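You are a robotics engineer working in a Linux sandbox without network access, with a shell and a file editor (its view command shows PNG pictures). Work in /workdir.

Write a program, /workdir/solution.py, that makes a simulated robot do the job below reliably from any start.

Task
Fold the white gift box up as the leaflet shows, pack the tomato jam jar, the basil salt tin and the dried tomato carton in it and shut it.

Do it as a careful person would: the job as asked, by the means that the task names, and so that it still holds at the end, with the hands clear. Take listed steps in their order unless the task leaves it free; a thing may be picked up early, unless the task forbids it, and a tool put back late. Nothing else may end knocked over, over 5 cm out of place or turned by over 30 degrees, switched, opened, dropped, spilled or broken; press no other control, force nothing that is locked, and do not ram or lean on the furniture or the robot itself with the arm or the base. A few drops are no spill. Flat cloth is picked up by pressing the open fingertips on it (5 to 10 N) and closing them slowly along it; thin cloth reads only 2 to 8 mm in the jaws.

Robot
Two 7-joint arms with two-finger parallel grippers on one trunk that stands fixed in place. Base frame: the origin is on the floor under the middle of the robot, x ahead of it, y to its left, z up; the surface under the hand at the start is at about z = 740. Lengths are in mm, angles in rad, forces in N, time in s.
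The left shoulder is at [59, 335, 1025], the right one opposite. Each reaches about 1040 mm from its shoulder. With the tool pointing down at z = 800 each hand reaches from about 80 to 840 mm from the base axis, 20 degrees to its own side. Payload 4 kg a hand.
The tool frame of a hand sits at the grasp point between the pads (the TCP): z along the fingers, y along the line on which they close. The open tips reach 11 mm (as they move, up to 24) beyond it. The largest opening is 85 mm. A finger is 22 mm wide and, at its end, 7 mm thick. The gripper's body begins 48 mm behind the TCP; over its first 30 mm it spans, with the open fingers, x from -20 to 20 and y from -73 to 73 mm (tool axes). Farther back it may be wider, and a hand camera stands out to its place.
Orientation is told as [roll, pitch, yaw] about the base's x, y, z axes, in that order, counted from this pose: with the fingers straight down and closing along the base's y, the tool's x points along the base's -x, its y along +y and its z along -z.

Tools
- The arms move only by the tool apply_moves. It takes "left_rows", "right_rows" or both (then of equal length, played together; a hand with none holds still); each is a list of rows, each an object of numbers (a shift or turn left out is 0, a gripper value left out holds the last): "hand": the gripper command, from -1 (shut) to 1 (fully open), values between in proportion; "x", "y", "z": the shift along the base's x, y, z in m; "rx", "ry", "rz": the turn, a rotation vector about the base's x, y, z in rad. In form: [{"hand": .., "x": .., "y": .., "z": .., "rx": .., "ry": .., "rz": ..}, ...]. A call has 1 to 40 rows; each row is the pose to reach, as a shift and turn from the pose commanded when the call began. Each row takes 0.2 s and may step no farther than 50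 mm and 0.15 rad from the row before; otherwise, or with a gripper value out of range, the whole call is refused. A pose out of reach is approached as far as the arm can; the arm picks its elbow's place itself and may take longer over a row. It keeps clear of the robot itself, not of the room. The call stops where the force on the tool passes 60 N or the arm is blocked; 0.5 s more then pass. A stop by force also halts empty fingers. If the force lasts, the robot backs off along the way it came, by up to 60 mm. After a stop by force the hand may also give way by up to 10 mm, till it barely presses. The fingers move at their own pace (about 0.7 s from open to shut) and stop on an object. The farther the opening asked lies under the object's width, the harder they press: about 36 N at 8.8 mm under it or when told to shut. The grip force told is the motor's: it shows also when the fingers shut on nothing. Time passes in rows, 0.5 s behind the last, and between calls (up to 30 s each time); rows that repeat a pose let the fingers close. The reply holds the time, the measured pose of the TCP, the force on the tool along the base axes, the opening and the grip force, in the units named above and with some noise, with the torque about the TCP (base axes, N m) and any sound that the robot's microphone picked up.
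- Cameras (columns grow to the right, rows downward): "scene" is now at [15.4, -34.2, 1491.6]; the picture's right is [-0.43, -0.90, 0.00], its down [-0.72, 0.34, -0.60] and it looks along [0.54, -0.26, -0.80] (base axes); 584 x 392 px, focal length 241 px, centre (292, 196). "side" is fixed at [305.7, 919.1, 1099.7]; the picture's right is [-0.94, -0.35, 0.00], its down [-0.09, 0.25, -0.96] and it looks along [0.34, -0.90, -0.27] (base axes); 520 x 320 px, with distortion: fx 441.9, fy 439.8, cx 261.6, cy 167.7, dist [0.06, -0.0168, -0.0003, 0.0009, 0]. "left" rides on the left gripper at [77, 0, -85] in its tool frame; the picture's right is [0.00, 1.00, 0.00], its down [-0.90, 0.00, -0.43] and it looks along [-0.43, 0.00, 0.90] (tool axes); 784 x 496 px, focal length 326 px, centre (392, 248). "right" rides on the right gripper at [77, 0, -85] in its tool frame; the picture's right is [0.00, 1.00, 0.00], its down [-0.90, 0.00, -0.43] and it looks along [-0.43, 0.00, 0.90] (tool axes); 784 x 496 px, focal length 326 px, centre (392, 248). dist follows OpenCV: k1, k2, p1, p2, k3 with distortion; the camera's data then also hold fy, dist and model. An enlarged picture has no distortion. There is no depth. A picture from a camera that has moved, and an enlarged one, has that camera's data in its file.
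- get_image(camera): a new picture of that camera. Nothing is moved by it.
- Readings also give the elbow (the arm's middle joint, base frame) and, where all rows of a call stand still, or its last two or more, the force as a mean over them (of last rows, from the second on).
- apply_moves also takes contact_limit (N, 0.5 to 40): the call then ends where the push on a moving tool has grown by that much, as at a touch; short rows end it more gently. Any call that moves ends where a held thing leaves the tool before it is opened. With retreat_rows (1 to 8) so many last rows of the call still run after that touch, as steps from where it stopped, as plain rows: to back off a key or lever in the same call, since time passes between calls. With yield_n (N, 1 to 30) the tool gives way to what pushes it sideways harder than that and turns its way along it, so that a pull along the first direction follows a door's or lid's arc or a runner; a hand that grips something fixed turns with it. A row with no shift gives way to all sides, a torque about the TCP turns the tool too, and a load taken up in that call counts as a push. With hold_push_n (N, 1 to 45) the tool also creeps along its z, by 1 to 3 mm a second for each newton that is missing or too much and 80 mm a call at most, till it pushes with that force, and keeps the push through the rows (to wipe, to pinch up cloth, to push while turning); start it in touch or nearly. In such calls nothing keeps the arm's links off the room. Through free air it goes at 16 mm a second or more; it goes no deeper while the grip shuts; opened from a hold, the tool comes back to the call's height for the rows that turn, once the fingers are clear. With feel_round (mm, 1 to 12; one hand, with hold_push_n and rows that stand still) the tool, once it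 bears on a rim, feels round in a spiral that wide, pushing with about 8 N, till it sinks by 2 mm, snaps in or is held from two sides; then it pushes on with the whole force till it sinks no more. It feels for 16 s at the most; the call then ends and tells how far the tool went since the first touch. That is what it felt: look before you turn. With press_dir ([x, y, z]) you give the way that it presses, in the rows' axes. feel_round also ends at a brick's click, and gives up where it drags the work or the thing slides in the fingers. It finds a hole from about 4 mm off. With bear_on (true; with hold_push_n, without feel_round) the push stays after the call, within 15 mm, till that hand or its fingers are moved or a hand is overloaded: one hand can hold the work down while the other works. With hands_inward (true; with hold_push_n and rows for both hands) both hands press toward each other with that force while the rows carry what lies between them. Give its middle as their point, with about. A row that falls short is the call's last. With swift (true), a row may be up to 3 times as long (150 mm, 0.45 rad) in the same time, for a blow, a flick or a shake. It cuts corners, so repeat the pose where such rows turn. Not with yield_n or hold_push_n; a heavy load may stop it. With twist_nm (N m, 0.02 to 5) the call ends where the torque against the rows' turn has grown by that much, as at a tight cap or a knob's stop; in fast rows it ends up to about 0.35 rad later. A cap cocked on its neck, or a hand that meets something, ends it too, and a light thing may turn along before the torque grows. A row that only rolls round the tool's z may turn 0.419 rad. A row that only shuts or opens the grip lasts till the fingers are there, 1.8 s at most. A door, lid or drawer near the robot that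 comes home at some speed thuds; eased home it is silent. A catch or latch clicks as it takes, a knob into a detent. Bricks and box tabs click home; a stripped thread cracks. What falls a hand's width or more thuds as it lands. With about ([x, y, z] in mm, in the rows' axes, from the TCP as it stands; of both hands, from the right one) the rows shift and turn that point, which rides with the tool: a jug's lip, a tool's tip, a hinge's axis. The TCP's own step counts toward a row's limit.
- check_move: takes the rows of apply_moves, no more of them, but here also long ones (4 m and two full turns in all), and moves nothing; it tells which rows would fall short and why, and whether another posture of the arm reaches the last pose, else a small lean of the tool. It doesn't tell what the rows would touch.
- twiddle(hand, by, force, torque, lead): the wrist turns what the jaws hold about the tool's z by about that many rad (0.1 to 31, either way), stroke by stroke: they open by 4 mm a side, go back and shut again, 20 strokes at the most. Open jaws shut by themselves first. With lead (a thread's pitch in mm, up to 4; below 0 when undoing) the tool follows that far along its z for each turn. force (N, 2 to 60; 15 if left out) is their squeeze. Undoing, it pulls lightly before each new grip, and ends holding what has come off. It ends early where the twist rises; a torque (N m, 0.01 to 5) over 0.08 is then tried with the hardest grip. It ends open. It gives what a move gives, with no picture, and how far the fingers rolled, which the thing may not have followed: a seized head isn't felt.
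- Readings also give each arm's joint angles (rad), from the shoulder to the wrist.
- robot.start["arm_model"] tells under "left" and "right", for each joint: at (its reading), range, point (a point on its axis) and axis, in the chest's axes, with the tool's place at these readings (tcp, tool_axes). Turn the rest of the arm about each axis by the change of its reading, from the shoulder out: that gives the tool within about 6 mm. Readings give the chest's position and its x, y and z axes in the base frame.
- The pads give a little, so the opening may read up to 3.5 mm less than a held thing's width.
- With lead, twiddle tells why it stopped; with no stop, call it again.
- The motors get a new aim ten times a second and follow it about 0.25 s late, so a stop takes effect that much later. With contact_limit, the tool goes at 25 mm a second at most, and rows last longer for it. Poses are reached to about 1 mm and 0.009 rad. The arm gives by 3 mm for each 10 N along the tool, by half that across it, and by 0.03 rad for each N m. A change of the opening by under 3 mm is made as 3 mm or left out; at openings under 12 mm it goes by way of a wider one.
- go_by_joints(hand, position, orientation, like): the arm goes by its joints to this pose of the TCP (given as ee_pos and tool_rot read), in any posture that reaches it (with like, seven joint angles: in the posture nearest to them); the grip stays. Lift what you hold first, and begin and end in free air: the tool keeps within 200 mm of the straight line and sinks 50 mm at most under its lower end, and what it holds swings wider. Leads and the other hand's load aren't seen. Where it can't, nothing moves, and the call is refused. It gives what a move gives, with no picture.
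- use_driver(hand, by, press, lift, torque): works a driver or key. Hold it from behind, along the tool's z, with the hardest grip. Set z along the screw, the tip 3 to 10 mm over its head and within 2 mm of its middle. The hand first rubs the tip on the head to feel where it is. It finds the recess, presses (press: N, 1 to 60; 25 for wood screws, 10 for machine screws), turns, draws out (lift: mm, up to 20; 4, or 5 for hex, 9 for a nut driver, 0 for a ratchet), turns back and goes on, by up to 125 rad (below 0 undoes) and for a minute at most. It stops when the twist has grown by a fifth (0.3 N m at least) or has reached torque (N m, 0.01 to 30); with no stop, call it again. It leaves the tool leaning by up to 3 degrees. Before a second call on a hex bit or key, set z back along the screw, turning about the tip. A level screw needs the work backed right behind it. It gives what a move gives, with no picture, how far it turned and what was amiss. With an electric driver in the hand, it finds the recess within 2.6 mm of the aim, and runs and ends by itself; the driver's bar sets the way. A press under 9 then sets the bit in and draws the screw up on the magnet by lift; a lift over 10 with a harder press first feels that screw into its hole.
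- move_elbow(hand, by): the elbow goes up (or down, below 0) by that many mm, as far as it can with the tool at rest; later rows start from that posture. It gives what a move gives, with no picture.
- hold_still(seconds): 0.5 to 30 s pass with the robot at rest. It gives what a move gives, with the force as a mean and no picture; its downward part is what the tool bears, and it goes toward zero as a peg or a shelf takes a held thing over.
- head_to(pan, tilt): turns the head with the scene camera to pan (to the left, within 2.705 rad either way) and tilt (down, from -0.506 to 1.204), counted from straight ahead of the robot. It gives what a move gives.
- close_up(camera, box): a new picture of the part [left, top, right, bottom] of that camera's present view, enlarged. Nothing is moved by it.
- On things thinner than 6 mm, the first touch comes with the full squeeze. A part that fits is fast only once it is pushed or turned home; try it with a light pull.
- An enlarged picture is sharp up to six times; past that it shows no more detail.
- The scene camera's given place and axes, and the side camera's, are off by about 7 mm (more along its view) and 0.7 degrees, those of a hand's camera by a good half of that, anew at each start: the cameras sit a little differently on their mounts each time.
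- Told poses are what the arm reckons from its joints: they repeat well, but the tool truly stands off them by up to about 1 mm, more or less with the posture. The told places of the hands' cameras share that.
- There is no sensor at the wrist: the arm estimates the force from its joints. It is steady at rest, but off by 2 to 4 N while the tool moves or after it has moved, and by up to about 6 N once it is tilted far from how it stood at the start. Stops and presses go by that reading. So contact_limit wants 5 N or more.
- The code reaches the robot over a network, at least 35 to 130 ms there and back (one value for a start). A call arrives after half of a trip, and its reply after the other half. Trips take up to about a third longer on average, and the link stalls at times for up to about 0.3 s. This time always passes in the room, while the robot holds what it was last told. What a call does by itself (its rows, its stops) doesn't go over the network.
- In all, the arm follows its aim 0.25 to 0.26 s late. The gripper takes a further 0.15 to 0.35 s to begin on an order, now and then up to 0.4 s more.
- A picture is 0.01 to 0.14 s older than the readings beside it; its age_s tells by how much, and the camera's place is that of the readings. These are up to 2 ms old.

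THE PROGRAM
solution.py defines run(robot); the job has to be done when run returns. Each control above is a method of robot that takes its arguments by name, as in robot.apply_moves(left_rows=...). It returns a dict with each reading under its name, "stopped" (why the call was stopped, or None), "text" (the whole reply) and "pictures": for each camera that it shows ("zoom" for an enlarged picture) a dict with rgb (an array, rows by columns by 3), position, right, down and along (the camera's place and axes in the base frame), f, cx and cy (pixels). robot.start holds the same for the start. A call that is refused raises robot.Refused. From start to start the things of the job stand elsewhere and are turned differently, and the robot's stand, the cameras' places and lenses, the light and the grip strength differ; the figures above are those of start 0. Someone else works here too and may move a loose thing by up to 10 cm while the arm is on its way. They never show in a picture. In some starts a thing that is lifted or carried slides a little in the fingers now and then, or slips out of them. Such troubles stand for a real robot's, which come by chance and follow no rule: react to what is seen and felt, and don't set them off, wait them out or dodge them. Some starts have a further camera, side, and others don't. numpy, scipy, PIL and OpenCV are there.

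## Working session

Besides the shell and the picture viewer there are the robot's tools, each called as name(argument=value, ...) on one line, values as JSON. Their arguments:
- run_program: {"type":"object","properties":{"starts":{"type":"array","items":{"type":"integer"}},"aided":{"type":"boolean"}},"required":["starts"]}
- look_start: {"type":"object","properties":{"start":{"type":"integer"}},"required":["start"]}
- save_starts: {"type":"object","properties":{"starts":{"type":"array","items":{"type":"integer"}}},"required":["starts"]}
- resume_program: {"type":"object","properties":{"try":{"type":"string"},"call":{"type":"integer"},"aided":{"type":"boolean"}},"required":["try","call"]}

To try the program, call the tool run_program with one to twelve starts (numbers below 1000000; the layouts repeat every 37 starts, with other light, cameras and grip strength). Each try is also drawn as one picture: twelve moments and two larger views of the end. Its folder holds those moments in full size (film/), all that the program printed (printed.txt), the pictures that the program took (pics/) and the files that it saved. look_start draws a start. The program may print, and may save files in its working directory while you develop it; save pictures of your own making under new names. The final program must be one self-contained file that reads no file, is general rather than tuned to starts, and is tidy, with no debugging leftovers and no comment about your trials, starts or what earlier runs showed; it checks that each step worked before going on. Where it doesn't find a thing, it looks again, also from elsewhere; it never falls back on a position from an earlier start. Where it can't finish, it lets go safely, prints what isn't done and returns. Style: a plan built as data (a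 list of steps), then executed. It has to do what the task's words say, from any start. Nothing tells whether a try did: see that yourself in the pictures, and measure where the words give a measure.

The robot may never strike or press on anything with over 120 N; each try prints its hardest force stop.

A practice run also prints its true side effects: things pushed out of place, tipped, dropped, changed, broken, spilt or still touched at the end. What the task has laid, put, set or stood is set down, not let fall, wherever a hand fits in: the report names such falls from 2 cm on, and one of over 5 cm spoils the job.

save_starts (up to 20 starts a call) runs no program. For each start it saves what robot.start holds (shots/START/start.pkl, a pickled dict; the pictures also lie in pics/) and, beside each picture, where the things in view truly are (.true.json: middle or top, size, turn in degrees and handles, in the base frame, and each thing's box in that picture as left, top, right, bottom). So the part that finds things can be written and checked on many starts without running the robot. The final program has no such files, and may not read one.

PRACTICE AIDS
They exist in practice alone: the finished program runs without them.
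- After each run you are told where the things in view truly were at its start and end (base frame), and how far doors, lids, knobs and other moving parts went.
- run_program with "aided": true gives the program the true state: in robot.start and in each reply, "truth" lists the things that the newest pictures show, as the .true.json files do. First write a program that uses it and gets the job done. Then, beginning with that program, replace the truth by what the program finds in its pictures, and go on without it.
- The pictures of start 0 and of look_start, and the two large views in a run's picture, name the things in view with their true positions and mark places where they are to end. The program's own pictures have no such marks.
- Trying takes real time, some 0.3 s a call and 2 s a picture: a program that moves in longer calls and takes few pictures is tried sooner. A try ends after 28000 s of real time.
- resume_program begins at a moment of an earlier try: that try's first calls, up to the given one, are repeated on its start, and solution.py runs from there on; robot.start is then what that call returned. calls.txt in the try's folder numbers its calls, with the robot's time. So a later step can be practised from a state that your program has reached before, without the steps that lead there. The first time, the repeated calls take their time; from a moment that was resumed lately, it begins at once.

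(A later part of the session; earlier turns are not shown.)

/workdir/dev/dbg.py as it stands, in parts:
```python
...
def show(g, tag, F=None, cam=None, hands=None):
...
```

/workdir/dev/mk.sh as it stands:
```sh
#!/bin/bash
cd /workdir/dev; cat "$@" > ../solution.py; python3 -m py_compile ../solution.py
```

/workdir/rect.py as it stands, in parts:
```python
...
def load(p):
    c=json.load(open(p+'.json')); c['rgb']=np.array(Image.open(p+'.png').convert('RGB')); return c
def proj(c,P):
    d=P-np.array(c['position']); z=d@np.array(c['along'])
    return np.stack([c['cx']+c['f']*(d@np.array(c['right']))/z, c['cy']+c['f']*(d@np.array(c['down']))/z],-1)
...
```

View /workdir/runs/049_start4/film.png

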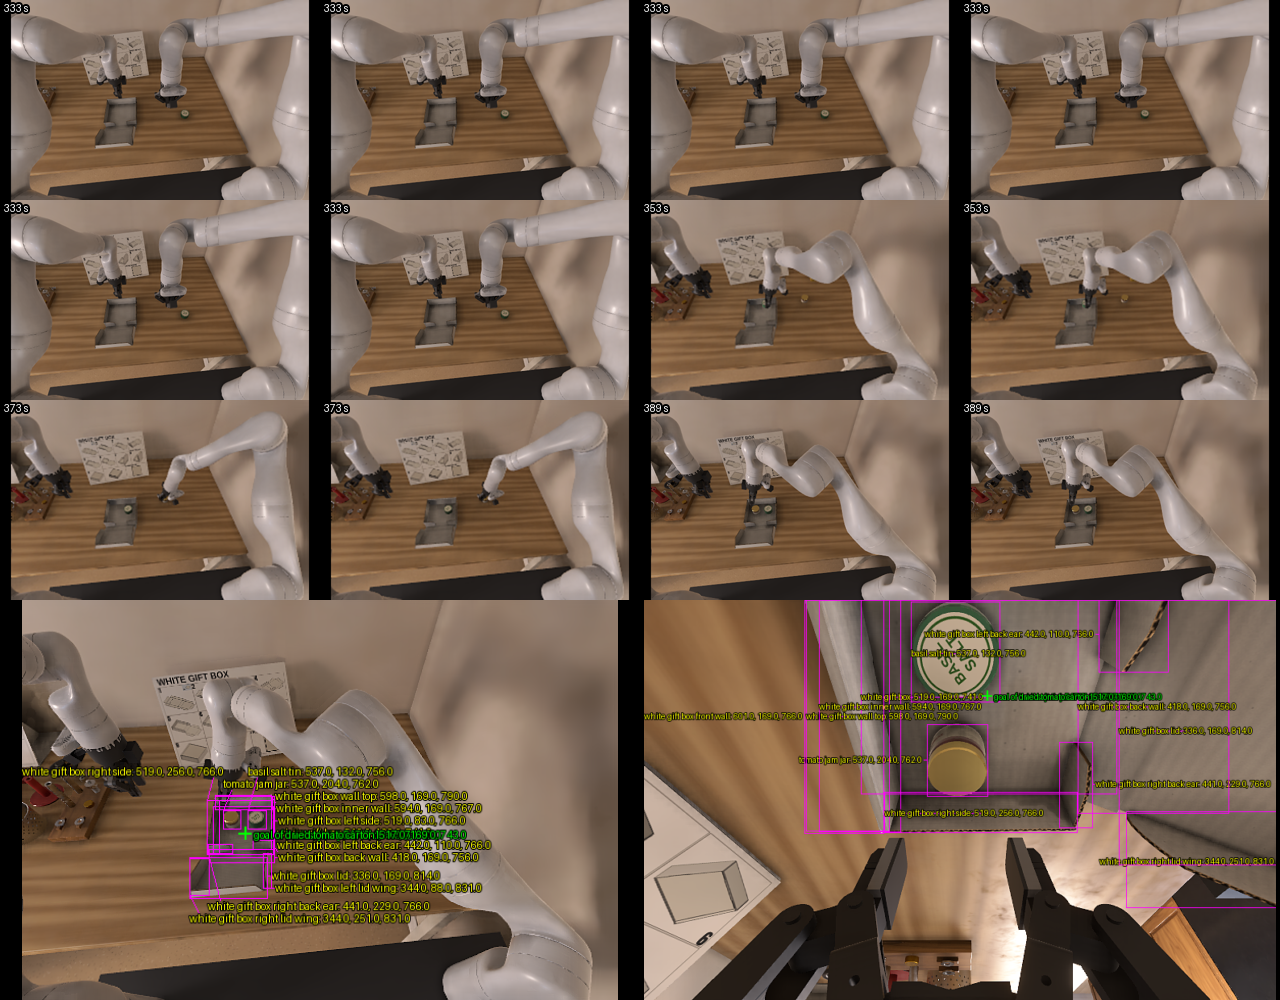

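```bash
cd /workdir; python3 - <<'E'
import pickle,json
d=pickle.load(open('shots/4/start.pkl','rb'))
print(json.dumps(d['arm_model'])[:2600])
for s in range(0,27):
    d=pickle.load(open(f'shots/{s}/start.pkl','rb'))
    print(s,d['right_joint angles'],d['right_elbow'],d['left_joint angles'],d['chest position'],d['head pan, tilt'])
E
cat runs/049_start4/pics/$(ls runs/049_start4/pics | grep json | head -1)
```

```text
{"left": {"at": [-0.22427, 0.33458, -0.54594, 1.50657, 0.1768, 1.34792, 2.80544], "range": [[-3.05433, 3.05433], [-2.19911, 2.19911], [-3.05433, 3.05433], [0.03491, 2.53073], [-3.05433, 3.05433], [-2.04204, 2.04204], [-3.05433, 3.05433]], "point": [[60.0, 330.0, -128.4], [58.8, 335.2, 0.0], [124.7, 356.8, 198.7], [190.3, 366.2, 398.5], [380.4, 293.2, 353.9], [477.9, 259.0, 330.6], [478.2, 258.9, 163.2]], "axis": [[0.0, 0.0, -1.0], [-0.2224, 0.975, 0.0], [0.3201, 0.073, 0.9445], [0.2881, 0.9423, -0.1705], [0.9212, -0.3213, -0.2194], [0.3296, 0.9441, 0.0011], [0.0019, 0.0005, -1.0]], "slides": [false, false, false, false, false, false, false], "tcp": [478.5, 259.0, 21.1], "tool_axes": [[-1.0, -0.0002, -0.0019], [-0.0002, 1.0, 0.0005], [0.0019, 0.0005, -1.0]]}, "right": {"at": [-0.31189, 0.55554, -1.0191, 1.36101, 0.4674, 1.47411, 2.46301], "range": [[-3.05433, 3.05433], [-2.19911, 2.19911], [-3.05433, 3.05433], [0.03491, 2.53073], [-3.05433, 3.05433], [-2.04204, 2.04204], [-3.05433, 3.05433]], "point": [[60.0, -330.0, -128.4], [58.4, -335.1, 0.0], [162.0, -375.2, 178.8], [264.2, -404.7, 360.4], [422.3, -269.7, 343.8], [504.3, -203.3, 333.9], [504.5, -202.8, 166.4]], "axis": [[0.0, 0.0, 1.0], [0.3069, 0.9518, 0.0], [-0.5019, 0.1618, -0.8497], [-0.5278, 0.7209, 0.4491], [-0.7747, -0.6254, 0.0934], [-0.6281, 0.7781, 0.0005], [-0.0021, -0.0024, 1.0]], "slides":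 [false, false, false, false, false, false, false], "tcp": [504.8, -202.5, 24.4], "tool_axes": [[-1.0, -0.0006, -0.0021], [-0.0006, 1.0, 0.0024], [0.0021, 0.0024, -1.0]]}}
0 [0.661, 0.607, 1.124, 1.464, -0.548, 1.412, -2.663] [259.0, -186.9, 1367.2] [-0.133, 0.527, -0.764, 1.356, 0.361, 1.401, 2.519] [0.1, -0.2, 1024.7] [-0.449, 0.923]
1 [-0.279, 0.581, -0.904, 1.531, 0.471, 1.26, 2.45] [276.1, -400.0, 1379.0] [-0.066, 0.541, -0.686, 1.377, 0.34, 1.342, 2.517] [0.0, 0.1, 1024.9] [0.115, 0.908]
2 [-0.25, 0.567, -0.859, 1.518, 0.442, 1.258, 2.473] [273.0, -392.1, 1382.0] [-0.18, 0.524, -0.749, 1.482, 0.363, 1.278, 2.534] [0.1, 0.1, 1024.8] [0.304, 0.801]
3 [-0.592, 0.421, -1.011, 1.611, 0.367, 1.314, 2.667] [194.1, -429.9, 1410.9] [-0.028, 0.375, -0.754, 1.401, 0.253, 1.463, 2.424] [-0.2, -0.2, 1024.9] [-0.045, 0.894]
4 [-0.312, 0.555, -1.019, 1.361, 0.468, 1.475, 2.463] [264.1, -404.9, 1385.0] [-0.223, 0.335, -0.546, 1.506, 0.176, 1.347, 2.805] [-0.0, 0.1, 1024.7] [-0.103, 0.895]
5 [-0.492, 0.487, -1.112, 1.388, 0.433, 1.527, 2.553] [225.0, -429.0, 1399.0] [0.066, 0.377, -0.632, 1.443, 0.223, 1.395, 2.438] [-0.1, 0.0, 1024.9] [0.031, 0.902]
6 [-0.506, 0.452, -0.979, 1.574, 0.382, 1.321, 2.62] [212.0, -424.1, 1406.0] [0.241, 0.353, -0.396, 1.401, 0.136, 1.415, 2.505] [0.0, 0.1, 1024.8] [-0.162, 0.899]
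7 [-0.382, 0.318, -1.014, 1.55, 0.271, 1.424, 2.492] [174.0, -385.1, 1426.2] [-0.222, 0.487, -0.808, 1.384, 0.351, 1.414, 2.56] [0.0, 0.1, 1024.8] [-0.003, 0.899]
8 [-0.126, 0.283, -0.703, 1.524, 0.183, 1.403, 2.555] [172.2, -351.1, 1430.0] [-0.009, 0.293, -0.586, 1.525, 0.164, 1.372, 2.552] [-0.0, -0.0, 1024.8] [-0.176, 0.815]
9 [-0.506, 0.412, -0.962, 1.51, 0.34, 1.396, 2.667] [199.0, -415.9, 1412.9] [0.316, 0.386, -0.349, 1.36, 0.131, 1.419, 2.477] [-0.0, 0.0, 1024.8] [0.03, 0.813]
10 [0.686, 0.517, 1.155, 1.518, -0.475, 1.415, -2.648] [231.1, -202.0, 1388.2] [0.035, 0.553, -0.602, 1.311, 0.309, 1.37, 2.513] [0.1, -0.0, 1024.8] [-0.157, 0.902]
11 [-0.248, 0.379, -0.674, 1.407, 0.236, 1.436, 2.721] [204.9, -374.0, 1417.0] [0.129, 0.613, -0.565, 1.267, 0.321, 1.349, 2.461] [-0.0, 0.1, 1024.8] [0.23, 0.815]
12 [-0.471, 0.415, -0.949, 1.47, 0.337, 1.426, 2.658] [203.9, -412.1, 1412.0] [0.171, 0.407, -0.548, 1.417, 0.209, 1.375, 2.421] [-0.0, 0.2, 1024.7] [-0.016, 0.897]
13 [0.621, 0.492, 1.169, 1.464, -0.452, 1.48, -2.599] [230.9, -218.9, 1393.0] [-0.019, 0.33, -0.641, 1.527, 0.199, 1.351, 2.501] [-0.0, -0.0, 1024.8] [-0.15, 0.887]
14 [0.625, 0.552, 1.141, 1.573, -0.51, 1.349, -2.566] [248.0, -206.0, 1380.0] [0.389, 0.642, -0.323, 0.902, 0.19, 1.62, 2.501] [0.1, 0.0, 1024.8] [-0.202, 0.953]
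15 [-0.113, 0.501, -0.716, 1.328, 0.323, 1.426, 2.552] [255.9, -359.0, 1395.8] [-0.113, 0.511, -0.712, 1.375, 0.333, 1.374, 2.543] [-0.1, 0.0, 1024.8] [-0.087, 0.89]
16 [0.532, 0.449, 0.944, 1.477, -0.367, 1.4, -2.716] [225.9, -242.0, 1402.0] [0.672, 0.284, -0.093, 1.471, 0.024, 1.386, 2.377] [-0.1, 0.1, 1024.7] [-0.087, 0.848]
17 [-0.267, 0.496, -0.799, 1.517, 0.363, 1.285, 2.567] [247.0, -389.0, 1396.9] [-0.14, 0.515, -0.712, 1.438, 0.34, 1.314, 2.546] [-0.0, -0.0, 1024.8] [0.272, 0.958]
18 [0.639, 0.513, 1.204, 1.485, -0.478, 1.47, -2.571] [236.1, -210.9, 1389.0] [0.066, 0.396, -0.653, 1.449, 0.241, 1.379, 2.414] [0.0, 0.1, 1024.6] [-0.175, 0.89]
19 [-0.614, 0.396, -0.991, 1.628, 0.34, 1.302, 2.709] [184.0, -426.8, 1415.0] [-0.003, 0.295, -0.602, 1.452, 0.166, 1.445, 2.543] [-0.0, 0.0, 1024.8] [0.059, 0.899]
20 [-0.585, 0.356, -1.257, 1.569, 0.337, 1.464, 2.452] [171.9, -416.1, 1421.1] [-0.225, 0.571, -0.867, 1.473, 0.44, 1.302, 2.463] [0.0, -0.3, 1024.7] [0.096, 0.904]
21 [-0.271, 0.541, -0.846, 1.532, 0.417, 1.258, 2.508] [263.0, -394.0, 1388.0] [-0.059, 0.597, -0.714, 1.422, 0.396, 1.269, 2.456] [0.1, -0.0, 1024.8] [-0.175, 0.822]
22 [-0.084, 0.302, -0.702, 1.464, 0.194, 1.447, 2.527] [180.2, -347.0, 1428.0] [-0.541, 0.456, -1.361, 1.545, 0.445, 1.501, 2.313] [-0.0, -0.0, 1024.7] [-0.01, 0.934]
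23 [-0.454, 0.424, -0.956, 1.433, 0.346, 1.461, 2.644] [208.1, -411.1, 1410.0] [-0.098, 0.553, -0.721, 1.414, 0.368, 1.309, 2.498] [-0.1, 0.1, 1024.8] [0.066, 0.915]
24 [-0.358, 0.559, -1.021, 1.452, 0.476, 1.396, 2.463] [261.9, -413.8, 1384.2] [-0.447, 0.7, -1.251, 1.524, 0.67, 1.403, 2.295] [0.0, 0.1, 1024.9] [-0.26, 1.009]
25 [-0.499, 0.408, -0.963, 1.475, 0.335, 1.433, 2.672] [198.0, -415.0, 1412.8] [-0.333, 0.571, -0.932, 1.562, 0.473, 1.253, 2.466] [-0.1, 0.1, 1024.9] [-0.089, 0.881]
26 [-0.291, 0.569, -1.004, 1.377, 0.476, 1.447, 2.445] [271.0, -402.1, 1382.2] [-0.464, 0.538, -1.031, 1.588, 0.475, 1.286, 2.501] [0.0, -0.2, 1024.7] [0.028, 0.916]
{"position": [24.5, -8.2, 1493.8], "right": [-0.1023, -0.9947, 0.0], "down": [-0.7764, 0.0799, -0.6252], "along": [0.6219, -0.064, -0.7805], "f": 283.5, "cx": 292.0, "cy": 196.0, "age_s": 0.047}
```

```bash
cd /workdir
mkdir -p src; python3 - <<'E'
import pickle,json,glob,numpy as np,cv2
from PIL import Image
from rect import proj
W=Image.new('RGB',(1800,1080))
k=0
for s in range(27):
    d=pickle.load(open(f'shots/{s}/start.pkl','rb'))
    T={}
    for f in glob.glob(f'shots/{s}/pics/*.true.json'):
        for t in json.load(open(f))['things']: T[t['name']]=t
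    b=T['white gift box']; y=np.radians(b['yaw']); R=np.array([[np.cos(y),-np.sin(y)],[np.sin(y),np.cos(y)]])
    o=f'{s:2d}'
    for cam in ('scene','left','right'):
        c=d['pictures'][cam]; im=c['rgb'].astype(float)
        def samp(uv,z):
            P=np.c_[uv@R.T+b['centre'][:2],np.full(len(uv),z)]; q=proj(c,P).astype(int)
            ok=(q[:,0]>0)&(q[:,0]<im.shape[1])&(q[:,1]>0)&(q[:,1]<(280 if cam!='scene' else 390))
            return im[q[ok,1],q[ok,0]]
        rng=np.random.default_rng(0)
        a=samp(rng.uniform([-70,-160],[70,290],(500,2)),743); t=samp(rng.uniform([160,-160],[220,290],(500,2))*np.c_[rng.choice([-1,1],500),np.ones(500)],740)
        Q=lambda p: np.log((p[:,2]+4)/(p[:,0]+4))
        if len(a)>30 and len(t)>30: o+=f' {cam[0]}: card q{np.median(Q(a)):.2f} B{np.median(a[:,2]):3.0f} table q{np.median(Q(t)):.2f} B{np.median(t[:,2]):3.0f}|'
    print(o)
    for n in ('tomato jam jar','basil salt tin','dried tomato carton'):
        c=d['pictures']['right']; q=proj(c,np.array(T[n]['centre']))
        if 45<q[0]<740 and 45<q[1]<290 and k<60:
            W.paste(Image.fromarray(c['rgb']).crop((int(q[0])-45,int(q[1])-45,int(q[0])+45,int(q[1])+45)).resize((180,180),Image.BICUBIC),((k%10)*180,(k//10)*180)); k+=1
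W.save('/tmp/a.png')
E
```

```text
 0 s: card q-0.17 B 88 table q-0.69 B 40| l: card q-0.14 B 98 table q-0.65 B 49| r: card q-0.18 B104 table q-0.52 B 68|
 1 s: card q-0.15 B 94 table q-0.67 B 44| l: card q-0.10 B 96 table q-0.64 B 44| r: card q-0.08 B122 table q-0.56 B 64|
 2 s: card q-0.13 B 91 table q-0.63 B 46| l: card q-0.20 B 99 table q-0.73 B 50| r: card q-0.21 B111 table q-0.68 B 60|
 3 s: card q-0.12 B105 table q-0.64 B 51| l: card q-0.12 B108 table q-0.64 B 53| r: card q-0.09 B121 table q-0.56 B 62|
 4 s: card q-0.20 B125 table q-0.72 B 59| l: card q-0.20 B129 table q-0.75 B 61| r: card q-0.13 B136 table q-0.63 B 68|
 5 s: card q-0.14 B151 table q-0.68 B 70| l: card q-0.08 B136 table q-0.64 B 59| r: card q-0.14 B142 table q-0.62 B 73|
 6 s: card q-0.26 B 88 table q-0.82 B 41| l: card q-0.23 B104 table q-0.79 B 45| r: card q-0.26 B 95 table q-0.74 B 45|
 7 s: card q-0.14 B137 table q-0.65 B 67| l: card q-0.16 B152 table q-0.68 B 76| r: card q-0.12 B140 table q-0.61 B 74|
 8 s: card q-0.13 B 97 table q-0.65 B 46| l: card q-0.08 B114 table q-0.62 B 53| r: card q-0.18 B 94 table q-0.70 B 44|
 9 s: card q-0.28 B110 table q-0.77 B 51| l: card q-0.18 B125 table q-0.69 B 65| r: card q-0.16 B120 table q-0.56 B 72|
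10 s: card q-0.23 B 95 table q-0.76 B 43| l: card q-0.12 B110 table q-0.64 B 50| r: card q-0.11 B105 table q-0.60 B 49|
11 s: card q-0.11 B108 table q-0.64 B 48| l: card q-0.11 B121 table q-0.62 B 59| r: card q-0.03 B146 table q-0.52 B 70|
12 s: card q-0.17 B 89 table q-0.66 B 45| l: card q-0.22 B 94 table q-0.70 B 51| r: card q-0.19 B113 table q-0.58 B 71|
13 s: card q-0.16 B105 table q-0.67 B 49| l: card q-0.11 B141 table q-0.64 B 69| r: card q-0.18 B107 table q-0.57 B 62|
14 s: card q-0.03 B130 table q-0.59 B 55| l: card q-0.10 B129 table q-0.65 B 57|
15 s: card q-0.21 B 97 table q-0.74 B 44| l: card q-0.24 B100 table q-0.79 B 44| r: card q-0.19 B116 table q-0.69 B 57|
16 s: card q-0.07 B 96 table q-0.58 B 45| l: card q-0.13 B106 table q-0.64 B 56| r: card q-0.01 B123 table q-0.51 B 58|
17 s: card q-0.12 B105 table q-0.56 B 61| l: card q-0.28 B105 table q-0.77 B 60|
18 s: card q-0.22 B 95 table q-0.73 B 42| l: card q-0.22 B101 table q-0.75 B 53| r: card q-0.19 B 99 table q-0.62 B 55|
19 s: card q-0.19 B102 table q-0.72 B 46| l: card q-0.21 B102 table q-0.77 B 44| r: card q-0.17 B115 table q-0.66 B 50|
20 s: card q-0.01 B107 table q-0.55 B 46| l: card q-0.08 B123 table q-0.63 B 54| r: card q-0.13 B128 table q-0.67 B 58|
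21 s: card q-0.09 B 96 table q-0.64 B 42| l: card q-0.08 B114 table q-0.61 B 52| r: card q-0.19 B134 table q-0.72 B 54|
22 s: card q-0.16 B 95 table q-0.68 B 45| l: card q-0.11 B120 table q-0.63 B 57| r: card q-0.12 B115 table q-0.64 B 52|
23 s: card q-0.17 B101 table q-0.67 B 47| l: card q-0.13 B101 table q-0.61 B 55| r: card q-0.20 B112 table q-0.56 B 75|
24 s: card q-0.26 B 81 table q-0.79 B 38| l: card q-0.14 B 97 table q-0.66 B 50| r: card q-0.27 B106 table q-0.80 B 43|
25 s: card q-0.02 B101 table q-0.53 B 48| l: card q-0.05 B 95 table q-0.57 B 47| r: card q-0.09 B107 table q-0.59 B 52|
26 s: card q-0.16 B147 table q-0.69 B 71| l: card q-0.11 B124 table q-0.66 B 58| r: card q-0.19 B141 table q-0.72 B 65|
```

View /tmp/a.png

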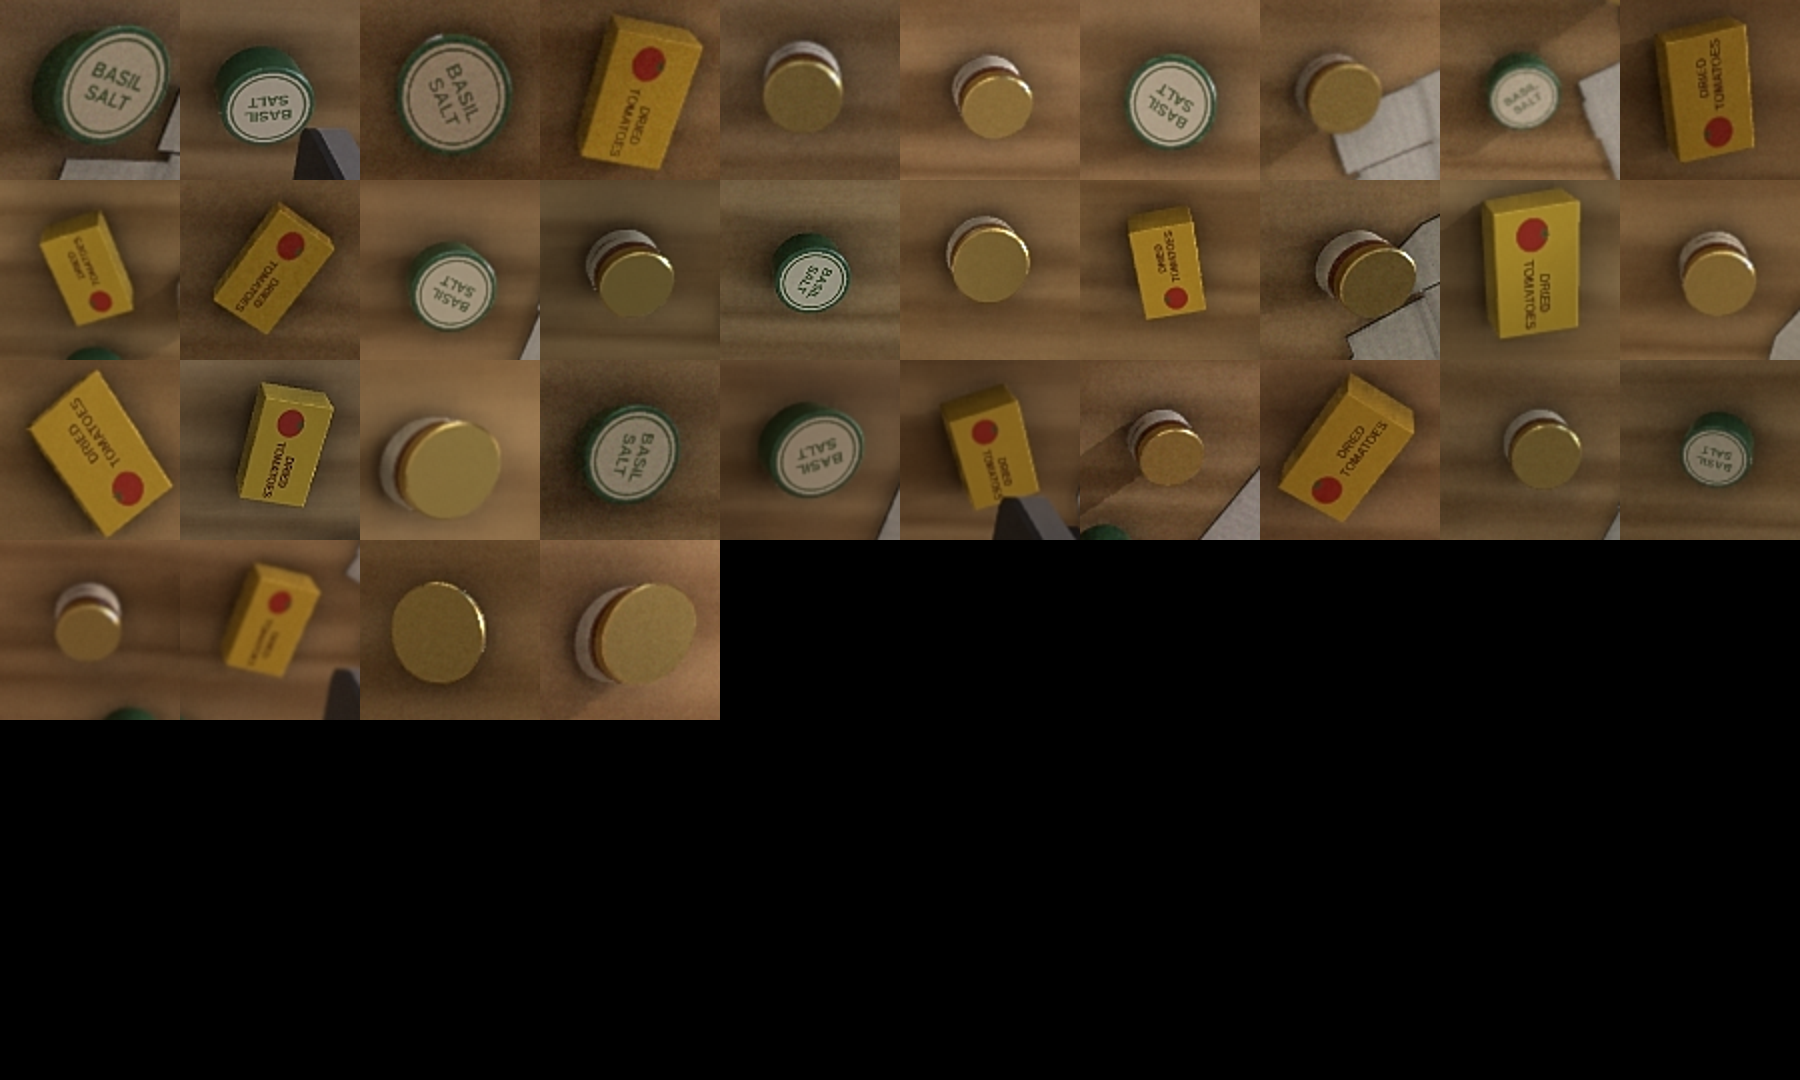

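```bash
cd /workdir/src; cat > a_head.py <<'E'
"""Fold the white gift box from its flat blank, pack the three goods in it and shut it.

Lengths are in mm and angles in degrees. The box's own axes are u (across, to the robot's left when
the lid points at the robot), v (from the front wall to the lid) and w (up from the table).
"""
import math
from dataclasses import dataclass, field, replace

import cv2
import numpy as np
from scipy.ndimage import map_coordinates
from scipy.optimize import least_squares
from scipy.spatial.transform import Rotation

TABLE = 740.0
HANDS = ("left", "right")
SIGN = {"left": 1, "right": -1}
OTHER = {"left": "right", "right": "left"}


class Stuck(Exception):
    """A move or a look did not give what the step needs."""


def vec(*values):
    return np.array(values, float)


def unit(v):
    return v / np.maximum(np.linalg.norm(v, axis=-1, keepdims=True), 1e-9)


def cos(deg):
    return math.cos(math.radians(deg))


def sin(deg):
    return math.sin(math.radians(deg))


def wrap(deg, span=360):
    return (deg + span / 2) % span - span / 2


def turn(axis, deg):
    """Rotation matrix about "x", "y", "z" or a unit vector."""
    x, y, z = np.eye(3)["xyz".index(axis)] if isinstance(axis, str) else axis
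    k = np.array([[0, -z, y], [z, 0, -x], [-y, x, 0]])
    return np.eye(3) + sin(deg) * k + (1 - cos(deg)) * k @ k
E
cat > b_model.py <<'E'


# ---------------------------------------------------------------- the box

CARD = 3.0


class Panel:
    """One convex panel of the blank, as it lies flat, hinged on its parent along its first edge."""

    def __init__(self, parent, outline):
        self.parent = parent
        self.corners = np.array([(u, v, CARD / 2) for u, v in outline], float)
        along = unit(np.roll(self.corners, -1, 0) - self.corners)
        normals = np.cross(along, [0, 0, 1])
        self.normals = normals * np.sign((self.corners[0] - self.corners.mean(0)) @ normals[0])
        self.along = along
        self.axis = np.cross([0, 0, 1], self.normals[0])
        self.creased = np.zeros(len(outline), bool)
        self.creased[0] = parent is not None
        self.planes = np.vstack([self.normals, [0, 0, 1], [0, 0, -1]])
        self.limits = np.r_[(self.normals * self.corners).sum(1), CARD, 0]


def blank():
    def strip(v0, half0, v1, half1):
        return [(-half0, v0), (half0, v0), (half1, v1), (-half1, v1)]

    panels = {
        "base": Panel(None, strip(-81.5, 86.5, 81.5, 86.5)),
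        "front wall": Panel("base", strip(-81.5, 87.8, -129.7, 87.8)),
        "wall top": Panel("front wall", strip(-129.7, 83.5, -136.5, 83.5)),
        "inner wall": Panel("wall top", strip(-136.5, 83.5, -181.3, 80.5)),
        "back wall": Panel("base", strip(81.5, 86.5, 129.4, 86.5)),
        "lid": Panel("back wall", strip(129.4, 82, 282.6, 82)),
        "flap": Panel("lid", strip(282.6, 76.5, 321.6, 65)),
    }
    for hand, s in SIGN.items():
        for name, parent, outline in (
            ("side", "base", [(86.5, -78.2), (86.5, 78.2), (134.6, 78.2), (134.6, -78.2)]),
            ("front ear", f"{hand} side", [(89.5, -78.2), (132, -78.2), (132, -117), (122, -137), (89.5, -137)]),
            ("back ear", f"{hand} side", [(89.5, 78.2), (132, 78.2), (132, 112), (122, 132), (89.5, 132)]),
            ("wing", "lid", [(82, 274.5), (82, 135), (89, 137), (97, 142), (105, 150), (121.5, 178), (121.5, 259)]),
        ):
            panels[f"{hand} {name}"] = Panel(parent, [(s * u, v) for u, v in outline])
    for panel in list(panels.values())[1:]:
        parent = panels[panel.parent]
        parent.creased[np.argmin(parent.normals @ panel.normals[0])] = True
    return panels


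PANELS = blank()
CREASES = [name for name in PANELS if name != "base"]


@dataclass
class Box:
    """Where the box stands and how far each crease is folded."""
    x: float
    y: float
    yaw: float
    folds: dict = field(default_factory=lambda: dict.fromkeys(CREASES, 0.0))

    def folded(self, changes):
        return replace(self, folds={**self.folds, **changes})

    def at(self, u, v, w):
        return vec(self.x, self.y, TABLE) + turn("z", self.yaw) @ vec(u, v, w)

    def local(self, point):
        return (point - vec(self.x, self.y, TABLE)) @ turn("z", self.yaw)

    def placings(self):
        """For each panel, the rotation and shift that take it from the flat blank into the room."""
        placed = {"base": (turn("z", self.yaw), vec(self.x, self.y, TABLE))}
        for name in CREASES:
            panel = PANELS[name]
            r, t = placed[panel.parent]
            bend = turn(panel.axis, self.folds[name])
            placed[name] = r @ bend, t + r @ (panel.corners[0] - bend @ panel.corners[0])
        return placed


def first_hits(placed, eye, points):
    """For the rays from eye through the points: the panel each meets first (-1: none), and whether on white card."""
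    nearest = np.full(len(points), np.inf)
    index = np.full(len(points), -1)
    white = np.zeros(len(points), bool)
    for i, (name, panel) in enumerate(PANELS.items()):
        r, t = placed[name]
        planes = panel.planes @ r.T
        slope = (points - eye) @ planes.T
        reach = (panel.limits - planes @ (eye - t)) / np.where(slope == 0, 1e-12, slope)
        entries = np.where(slope < 0, reach, -np.inf)
        enter = entries.max(1)
        met = (enter < np.where(slope < 0, np.inf, reach).min(1)) & (enter > 0) & (enter < nearest)
        nearest[met], index[met] = enter[met], i
        white[met] = np.r_[panel.creased, True, True][entries.argmax(1)[met]]
    return index, white


def outline_marks(placed, eye, spacing):
    """Points where white card ends as seen from eye: their panels, flat-blank places and outward directions."""
    marks = []
    for i, (name, panel) in enumerate(PANELS.items()):
        r, t = placed[name]
        seen_from = (eye - t) @ r
        face = vec(0, 0, math.copysign(CARD / 2, seen_from[2] - CARD / 2))
        for k, (a, b) in enumerate(zip(panel.corners, np.roll(panel.corners, -1, 0))):
            count = max(1, round(np.linalg.norm(b - a) / spacing))
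            line = a + (b - a) * ((np.arange(count) + 0.5) / count)[:, None]
            across = unit(np.cross(line - seen_from, panel.along[k]))
            if not panel.creased[k]:
                sides = [(line + face, across * np.sign(across @ panel.normals[k])[:, None], 1.0)]
            elif k == 0 and panel.parent:
                sides = [(line + s * across * CARD / 2, s * across, 2.2) for s in (1, -1)]
            else:
                continue
            for flat, out, depth in sides:
                marks.append((np.full(count, i), flat, flat @ r.T + t, out @ r.T, np.full(count, depth)))
    index, flat, points, out, depth = (np.concatenate(column) for column in zip(*marks))
    inner, inner_white = first_hits(placed, eye, points - out * depth[:, None])
    _, outer_white = first_hits(placed, eye, points + out * 1.6)
    parents = np.array([list(PANELS).index(panel.parent or "base") for panel in PANELS.values()])
    own = (inner == index) | ((depth > 1) & (inner == parents[index]))
    keep = own & inner_white & ~outer_white
    return index[keep], flat[keep], out[keep]


def in_room(placed, index, flat):
    turns, shifts = (np.array(column) for column in zip(*placed.values()))
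    return np.einsum("nij,nj->ni", turns[index], flat) + shifts[index]
E
cat > c_see.py <<'E'


# ---------------------------------------------------------------- seeing

MOUNT_DOUBT = vec(4, 4, 4, 0.007, 0.007, 0.007)


class View:
    """One picture, with the camera's told place and the mount's estimated error (a shift and a turn)."""

    def __init__(self, camera, picture, mount):
        self.camera, self.mount = camera, mount
        self.told = vec(*picture["position"])
        self.axes = vec(picture["right"], picture["down"], picture["along"])
        self.f, self.centre = picture["f"], vec(picture["cx"], picture["cy"]) - 0.5
        rgb = np.asarray(picture["rgb"], np.float32)
        self.blue = cv2.GaussianBlur(rgb[..., 2], (0, 0), 0.6)
        red, green, blue = np.moveaxis(np.log(cv2.GaussianBlur(rgb, (0, 0), 1.0) + 4), -1, 0)
        rows, columns = np.indices(red.shape)
        self.free = np.ones(red.shape, bool)
        if camera in HANDS:
            self.free = rows < 282 + np.maximum(0, 0.5 * (np.abs(columns - self.centre[0]) - 50))
        self.tint = np.dstack([green - red, blue - green])
        wooden = self.free & (blue - red < -0.4) & (blue - red > -1.0)
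        self.wood = np.median(self.tint[wooden], 0) if wooden.any() else vec(-0.3, -0.35)
        bright = self.blue / np.median(self.blue[wooden]) if wooden.any() else self.blue / 60
        self.white = np.clip(((blue - red) - self.wood.sum() - 0.14) / 0.2, 0, 1) * np.clip((bright - 0.6) / 0.3, 0, 1)

    def eye(self, mount=None):
        return self.told + (self.mount if mount is None else mount)[:3] @ self.axes

    def project(self, points, mount=None):
        mount = self.mount if mount is None else mount
        p = (points - self.eye(mount)) @ (Rotation.from_rotvec(mount[3:]).as_matrix() @ self.axes).T
        return self.centre + self.f * p[..., :2] / np.maximum(p[..., 2:], 1)

    def on_level(self, pixel, z):
        ray = np.r_[(pixel - self.centre) / self.f, 1] @ Rotation.from_rotvec(self.mount[3:]).as_matrix() @ self.axes
        return self.eye() + ray * (z - self.eye()[2]) / ray[2]

    @staticmethod
    def read(layer, pixels, order=1):
        return map_coordinates(layer, [pixels[..., 1], pixels[..., 0]], np.float32, order)


def match_edges(box, view, reach, spacing=5.0):
    """Look across the model's outline, up to reach each way, for the nearest step from white card to darker."""
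    placed = box.placings()
    index, flat, out = outline_marks(placed, view.eye(), spacing)
    points = in_room(placed, index, flat)
    pixels = view.project(points)
    per_mm = view.project(points + out) - pixels
    shown = (view.read(view.free, pixels + 4 * per_mm, 0) > 0) & (view.read(view.free, pixels - 4 * per_mm, 0) > 0)
    index, flat, pixels, per_mm = index[shown], flat[shown], pixels[shown], per_mm[shown]
    steps = np.arange(-reach - 2, reach + 2.01, 0.25)
    line = pixels[:, None] + steps[None, :, None] * per_mm[:, None]
    blue, white = view.read(view.blue, line), view.read(view.white, line)
    drop = blue[:, 4:-12] - blue[:, 12:-4]
    peak = (drop[:, 1:-1] >= drop[:, :-2]) & (drop[:, 1:-1] > drop[:, 2:])
    good = peak & (drop[:, 1:-1] > 0.14 * blue[:, 5:-13]) & (white[:, 1:-17] > 0.4) & (white[:, 15:-3] < 0.9)
    misses = np.where(good, steps[9:-9], np.inf)
    miss = np.take_along_axis(misses, np.abs(misses).argmin(1)[:, None], 1)[:, 0]
    return index, flat, pixels, per_mm, miss


def fit_box(box, views, doubts, calibrate=False, rounds=((12, 4), (8, 2.5), (5, 1.5), (3, 0.8), (3, 0.6))):
    """Fit place and folds (doubts: how unsure each is) to the pictures; with calibrate also the cameras' mounts."""
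    mounts = {view.camera: view.mount for view in views} if calibrate else {}
    prior = np.r_[box.x, box.y, box.yaw, [box.folds[name] for name in doubts], np.zeros(6 * len(mounts))]
    spread = np.r_[30, 30, 15, list(doubts.values()), np.tile(MOUNT_DOUBT, len(mounts))]
    state = np.r_[prior[:3 + len(doubts)], np.ravel(list(mounts.values()))]

    def unpack(values):
        fitted = Box(*values[:3], {**box.folds, **dict(zip(doubts, values[3:]))})
        return fitted, dict(zip(mounts, values[3 + len(doubts):].reshape(-1, 6)))

    def misfit(values, matches):
        fitted, tried = unpack(values)
        placed = fitted.placings()
        return np.concatenate([
            ((view.project(in_room(placed, index, flat), tried.get(view.camera)) - pixels) * per_mm).sum(1)
            / (per_mm ** 2).sum(1) - miss for view, (index, flat, pixels, per_mm, miss) in zip(views, matches)])

    for reach, scale in rounds:
        matches = [match_edges(unpack(state)[0], view, reach) for view in views]
        matches = [[column[np.isfinite(match[-1])] for column in match] for match in matches]
        errors = misfit(state, matches)
        slopes = np.column_stack([(misfit(state + nudge, matches) - errors) * 100 for nudge in np.diag(spread / 100)])
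        offset, step = (state - prior) / spread, np.zeros(len(state))
        for _ in range(6):
            weights = 1 / (scale ** 2 + (errors + slopes @ step) ** 2) / 2
            step = -np.linalg.solve((slopes.T * weights) @ slopes + np.eye(len(state)), (slopes.T * weights) @ errors + offset)
        state = state + step * spread
        for camera, mount in unpack(state)[1].items():
            mounts[camera][:] = mount
    return unpack(state)[0]


def agreement(box, views, names=PANELS, within=1.5):
    """How many of these panels' outline marks lie on an edge in the pictures, and how many marks show."""
    wanted = [list(PANELS).index(name) for name in names]
    misses = np.concatenate([miss[np.isin(index, wanted)]
                             for index, *_, miss in (match_edges(box, view, 3) for view in views)])
    return int((np.abs(misses) < within).sum()), len(misses)


def search_box(box, views, radius, swing):
    """The places within radius and swing of box at which white lies just inside its outline and none outside."""
    offsets = np.arange(-radius, radius + 1, 12.0)
    shifts = np.stack(np.meshgrid(offsets, offsets, [0]), -1).reshape(-1, 1, 3)
    found = []
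    for yaw in box.yaw + np.arange(-swing, swing + 1, 4.0):
        turned = replace(box, yaw=yaw)
        placed = turned.placings()
        score = 0
        for view in views:
            index, flat, out = outline_marks(placed, view.eye(), 25)
            points = in_room(placed, index, flat)
            sides = [view.project(points + s * 8 * out + shifts) for s in (-1, 1)]
            shown = view.read(view.free, sides[0], 0) * view.read(view.free, sides[1], 0)
            score = score + (shown * (view.read(view.white, sides[0], 0) - view.read(view.white, sides[1], 0))).sum(1)
        best = score.argmax()
        found.append((score[best], replace(turned, x=box.x + shifts[best, 0, 0], y=box.y + shifts[best, 0, 1])))
    return [place for _, place in sorted(found, key=lambda pair: -pair[0])[:3]]
E
cat > /workdir/t_flat.py <<'E'
import pickle,json,glob,time,sys
exec(''.join(open(f'/workdir/src/{n}.py').read() for n in ('a_head','b_model','c_see')))
from PIL import Image
def draw(box,view,rgb):
    im=np.ascontiguousarray(rgb.copy()); 
    index, flat, pixels, per_mm, miss=match_edges(box,view,3)
    for p,m in zip(pixels,miss): cv2.circle(im,tuple(np.round(p*16).astype(int).tolist()),16,(0,255,0) if abs(m)<1.5 else (255,0,0),-1,cv2.LINE_AA,4)
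    return im
if __name__=='__main__':
  W=Image.new('RGB',(784*2,496*2)); k=0
  for s in range(27):
    d=pickle.load(open(f'shots/{s}/start.pkl','rb'))
    T={}
    for f in glob.glob(f'shots/{s}/pics/*.true.json'):
        for t in json.load(open(f))['things']: T[t['name']]=t
    b=T['white gift box']; t0=time.time()
    views=[View(c,d['pictures'][c],np.zeros(6)) for c in ('scene','left','right')]
    cands=search_box(Box(580,60,50),views,200,180); t1=time.time()
    B=fit_box(cands[0],views,{},True)
    print(s,np.round([cands[0].x-b['centre'][0],cands[0].y-b['centre'][1],wrap(cands[0].yaw-b['yaw'])],1),np.round([B.x-b['centre'][0],B.y-b['centre'][1],wrap(B.yaw-b['yaw'])],1),[agreement(B,[v]) for v in views],f'{t1-t0:.1f} {time.time()-t1:.1f}')
    if s in (0,7,19,21): W.paste(Image.fromarray(draw(B,views[1],d['pictures']['left']['rgb'])),((k%2)*784,(k//2)*496)); k+=1
  W.save('/tmp/a.png')
E
cd /workdir; python3 t_flat.py
```

```text
0 [ 4. -3.  0.] [-1.2 -1.6  0.3] [(218, 341), (211, 256), (140, 195)] 5.0 0.2
1 [-5.  4.  0.] [-0.5  1.3 -0.8] [(245, 341), (185, 233), (126, 129)] 5.0 0.2
2 [ 1. -6.  1.] [-3.3 -1.8  0. ] [(137, 341), (177, 198), (112, 167)] 4.9 0.2
3 [-14.   1.   3.] [-7.8  0.4  0.2] [(222, 361), (213, 225), (225, 240)] 4.8 0.2
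4 [11.  4. -2.] [-0.2  1.5  0.2] [(272, 341), (225, 245), (178, 211)] 4.8 0.2
5 [-6.  3.  1.] [-2.7  0.3  0.3] [(153, 340), (214, 265), (188, 259)] 4.7 0.2
6 [-2. -5.  1.] [-0.5 -1.4 -0.1] [(239, 341), (189, 220), (130, 177)] 4.8 0.2
7 [0. 0. 0.] [-3.7  1.3 -0.5] [(212, 340), (214, 253), (170, 223)] 4.8 0.2
8 [-10.  -3.  -2.] [-0.9  0.2 -0.4] [(234, 342), (179, 246), (207, 223)] 4.8 0.2
9 [-3. -3.  0.] [ 4.4 -3.4 -0.4] [(216, 342), (178, 211), (204, 269)] 4.9 0.2
10 [-3.  1. -1.] [-3.1 -0.7 -0.3] [(228, 382), (188, 215), (170, 184)] 4.8 0.2
11 [-3. -3.  0.] [-2.7  1.5 -0.2] [(155, 361), (189, 191), (208, 231)] 4.8 0.2
12 [-8. -6. -2.] [-4.  -6.  -0.4] [(166, 343), (157, 223), (261, 327)] 4.8 0.2
13 [-4.  2. -1.] [ 0.8  3.1 -0.2] [(249, 341), (209, 239), (127, 151)] 4.8 0.2
14 [-3. 11.  0.] [ 1.7  1.  -0.7] [(226, 341), (195, 278), (100, 125)] 4.7 0.2
15 [-3.  0. -1.] [-3.9  2.  -0.4] [(214, 341), (220, 246), (183, 212)] 4.8 0.2
16 [1. 3. 2.] [-3.6  1.4  0.3] [(197, 361), (193, 206), (234, 255)] 4.7 0.2
17 [-2. -5.  3.] [-0.3 -1.5 -0.3] [(229, 343), (220, 252), (137, 219)] 4.7 0.2
18 [-9. -3.  0.] [ 0.3 -2.5 -0. ] [(246, 340), (224, 239), (134, 185)] 4.8 0.2
19 [-7. -6.  0.] [-2.2  0.1  0.1] [(201, 382), (201, 241), (171, 193)] 3.8 0.2
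20 [-4.  8.  0.] [-0.   3.6  0.7] [(236, 341), (198, 221), (166, 210)] 3.9 0.2
21 [ 4. -7.  0.] [-2.3 -2.   0.1] [(205, 382), (172, 178), (132, 151)] 3.9 0.2
22 [-2.  0.  0.] [0.7 1.7 0.2] [(237, 361), (213, 238), (197, 254)] 4.0 0.2
23 [ 2. -3.  0.] [-1.8 -2.8 -0.4] [(234, 343), (176, 239), (197, 306)] 4.1 0.2
24 [5. 5. 0.] [-3.2 -1.5 -0.2] [(270, 361), (192, 215), (232, 263)] 4.0 0.2
25 [ 5. -4.  0.] [-4.9 -0.8 -0.4] [(183, 361), (141, 169), (260, 303)] 4.0 0.2
26 [-2. 10. -1.] [-5.5  1.6 -0.2] [(252, 341), (216, 242), (171, 209)] 4.0 0.2
```

View /tmp/a.png

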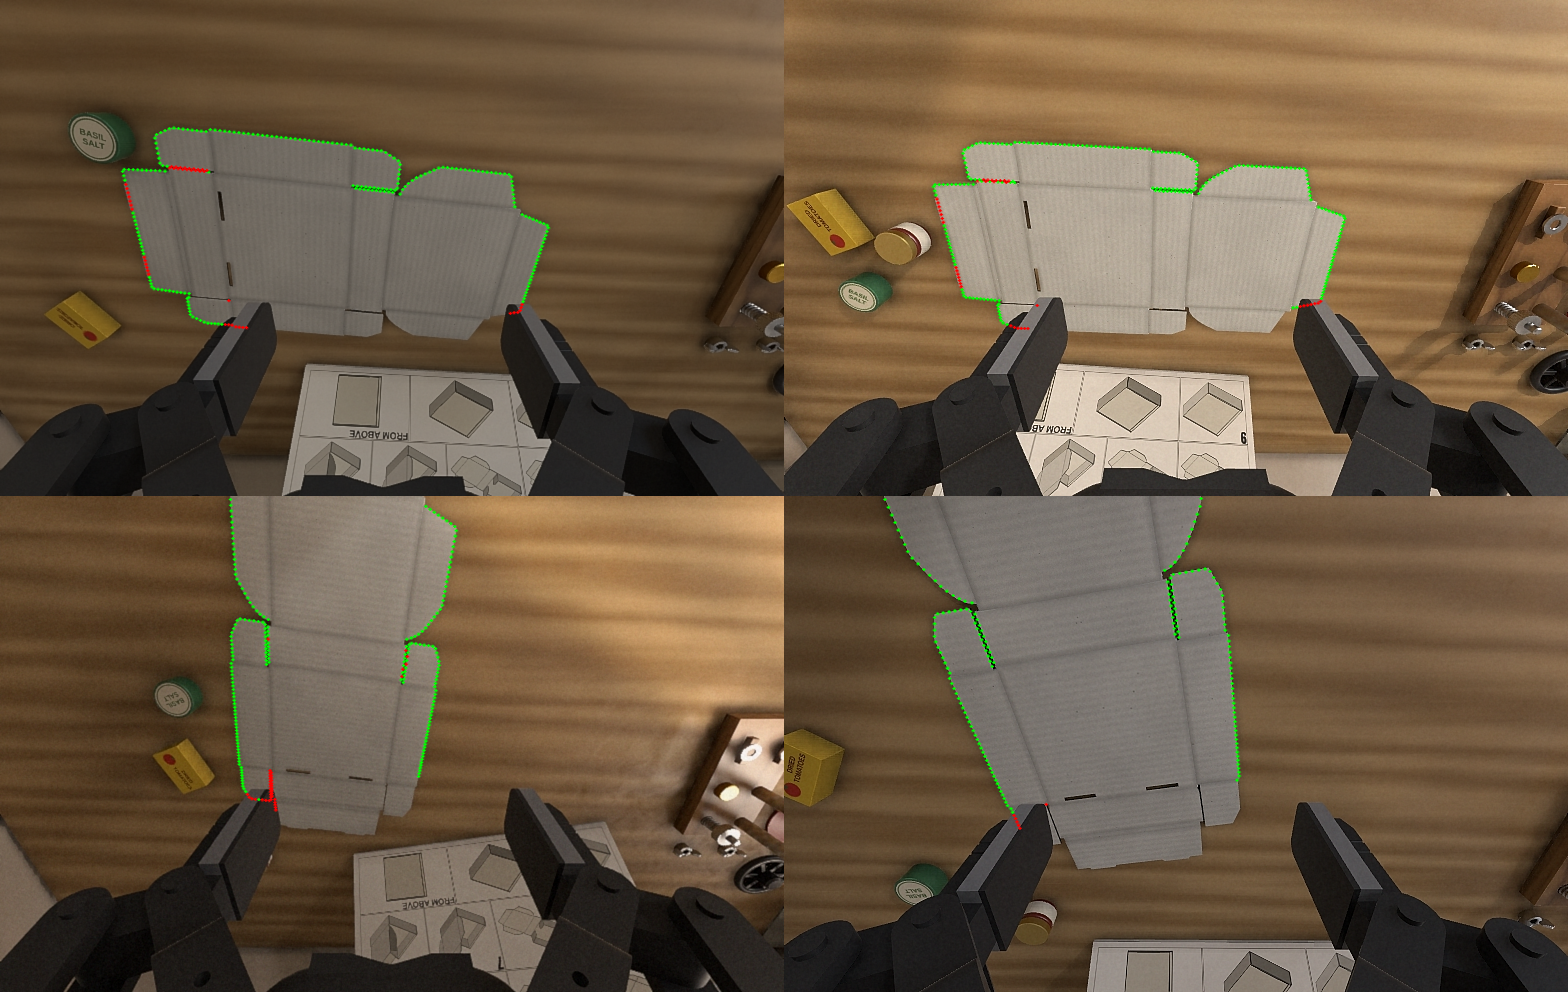

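```bash
cd /workdir; cat > t_col.py <<'E'
from t_flat import *
out={}
for s in range(27):
    d=pickle.load(open(f'shots/{s}/start.pkl','rb'))
    T={}
    for f in glob.glob(f'shots/{s}/pics/*.true.json'):
        for t in json.load(open(f))['things']: T[t['name']]=t
    views=[View(c,d['pictures'][c],np.zeros(6)) for c in ('left','right')]
    for v in views:
        for n,h,r in (('tomato jam jar',39,8),('basil salt tin',26,24),('dried tomato carton',26,14),('wood',0,55)):
            c=vec(*T[n if h else 'tomato jam jar']['centre'][:2],740+h); a=np.linspace(0,6.28,30)
            q=v.project(c+r*np.c_[np.cos(a),np.sin(a),0*a])
            if v.read(v.free,q,0).min()<1 or q[:,1].max()>280: continue
            t=np.c_[v.read(v.tint[...,0],q),v.read(v.tint[...,1],q)]
            if 'tin' in n: t=t[np.argsort(-t[:,0])[:8]]
            out.setdefault(n,[]).append(np.median(t,0)-v.wood)
for n,a in out.items(): print(n,len(a),np.round(np.percentile(a,[0,10,50,90,100],axis=0).T,2).tolist())
E
python3 t_col.py
```

```text
basil salt tin 11 [[0.23, 0.24, 0.35, 0.67, 0.67], [-0.02, -0.01, 0.11, 0.18, 0.2]]
dried tomato carton 12 [[-0.03, -0.01, -0.0, 0.01, 0.02], [-0.84, -0.83, -0.73, -0.62, -0.61]]
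tomato jam jar 23 [[-0.01, 0.02, 0.04, 0.06, 0.11], [-0.28, -0.26, -0.24, -0.2, -0.12]]
wood 21 [[-0.02, -0.02, -0.0, 0.01, 0.02], [-0.04, -0.04, -0.01, 0.02, 0.02]]
```

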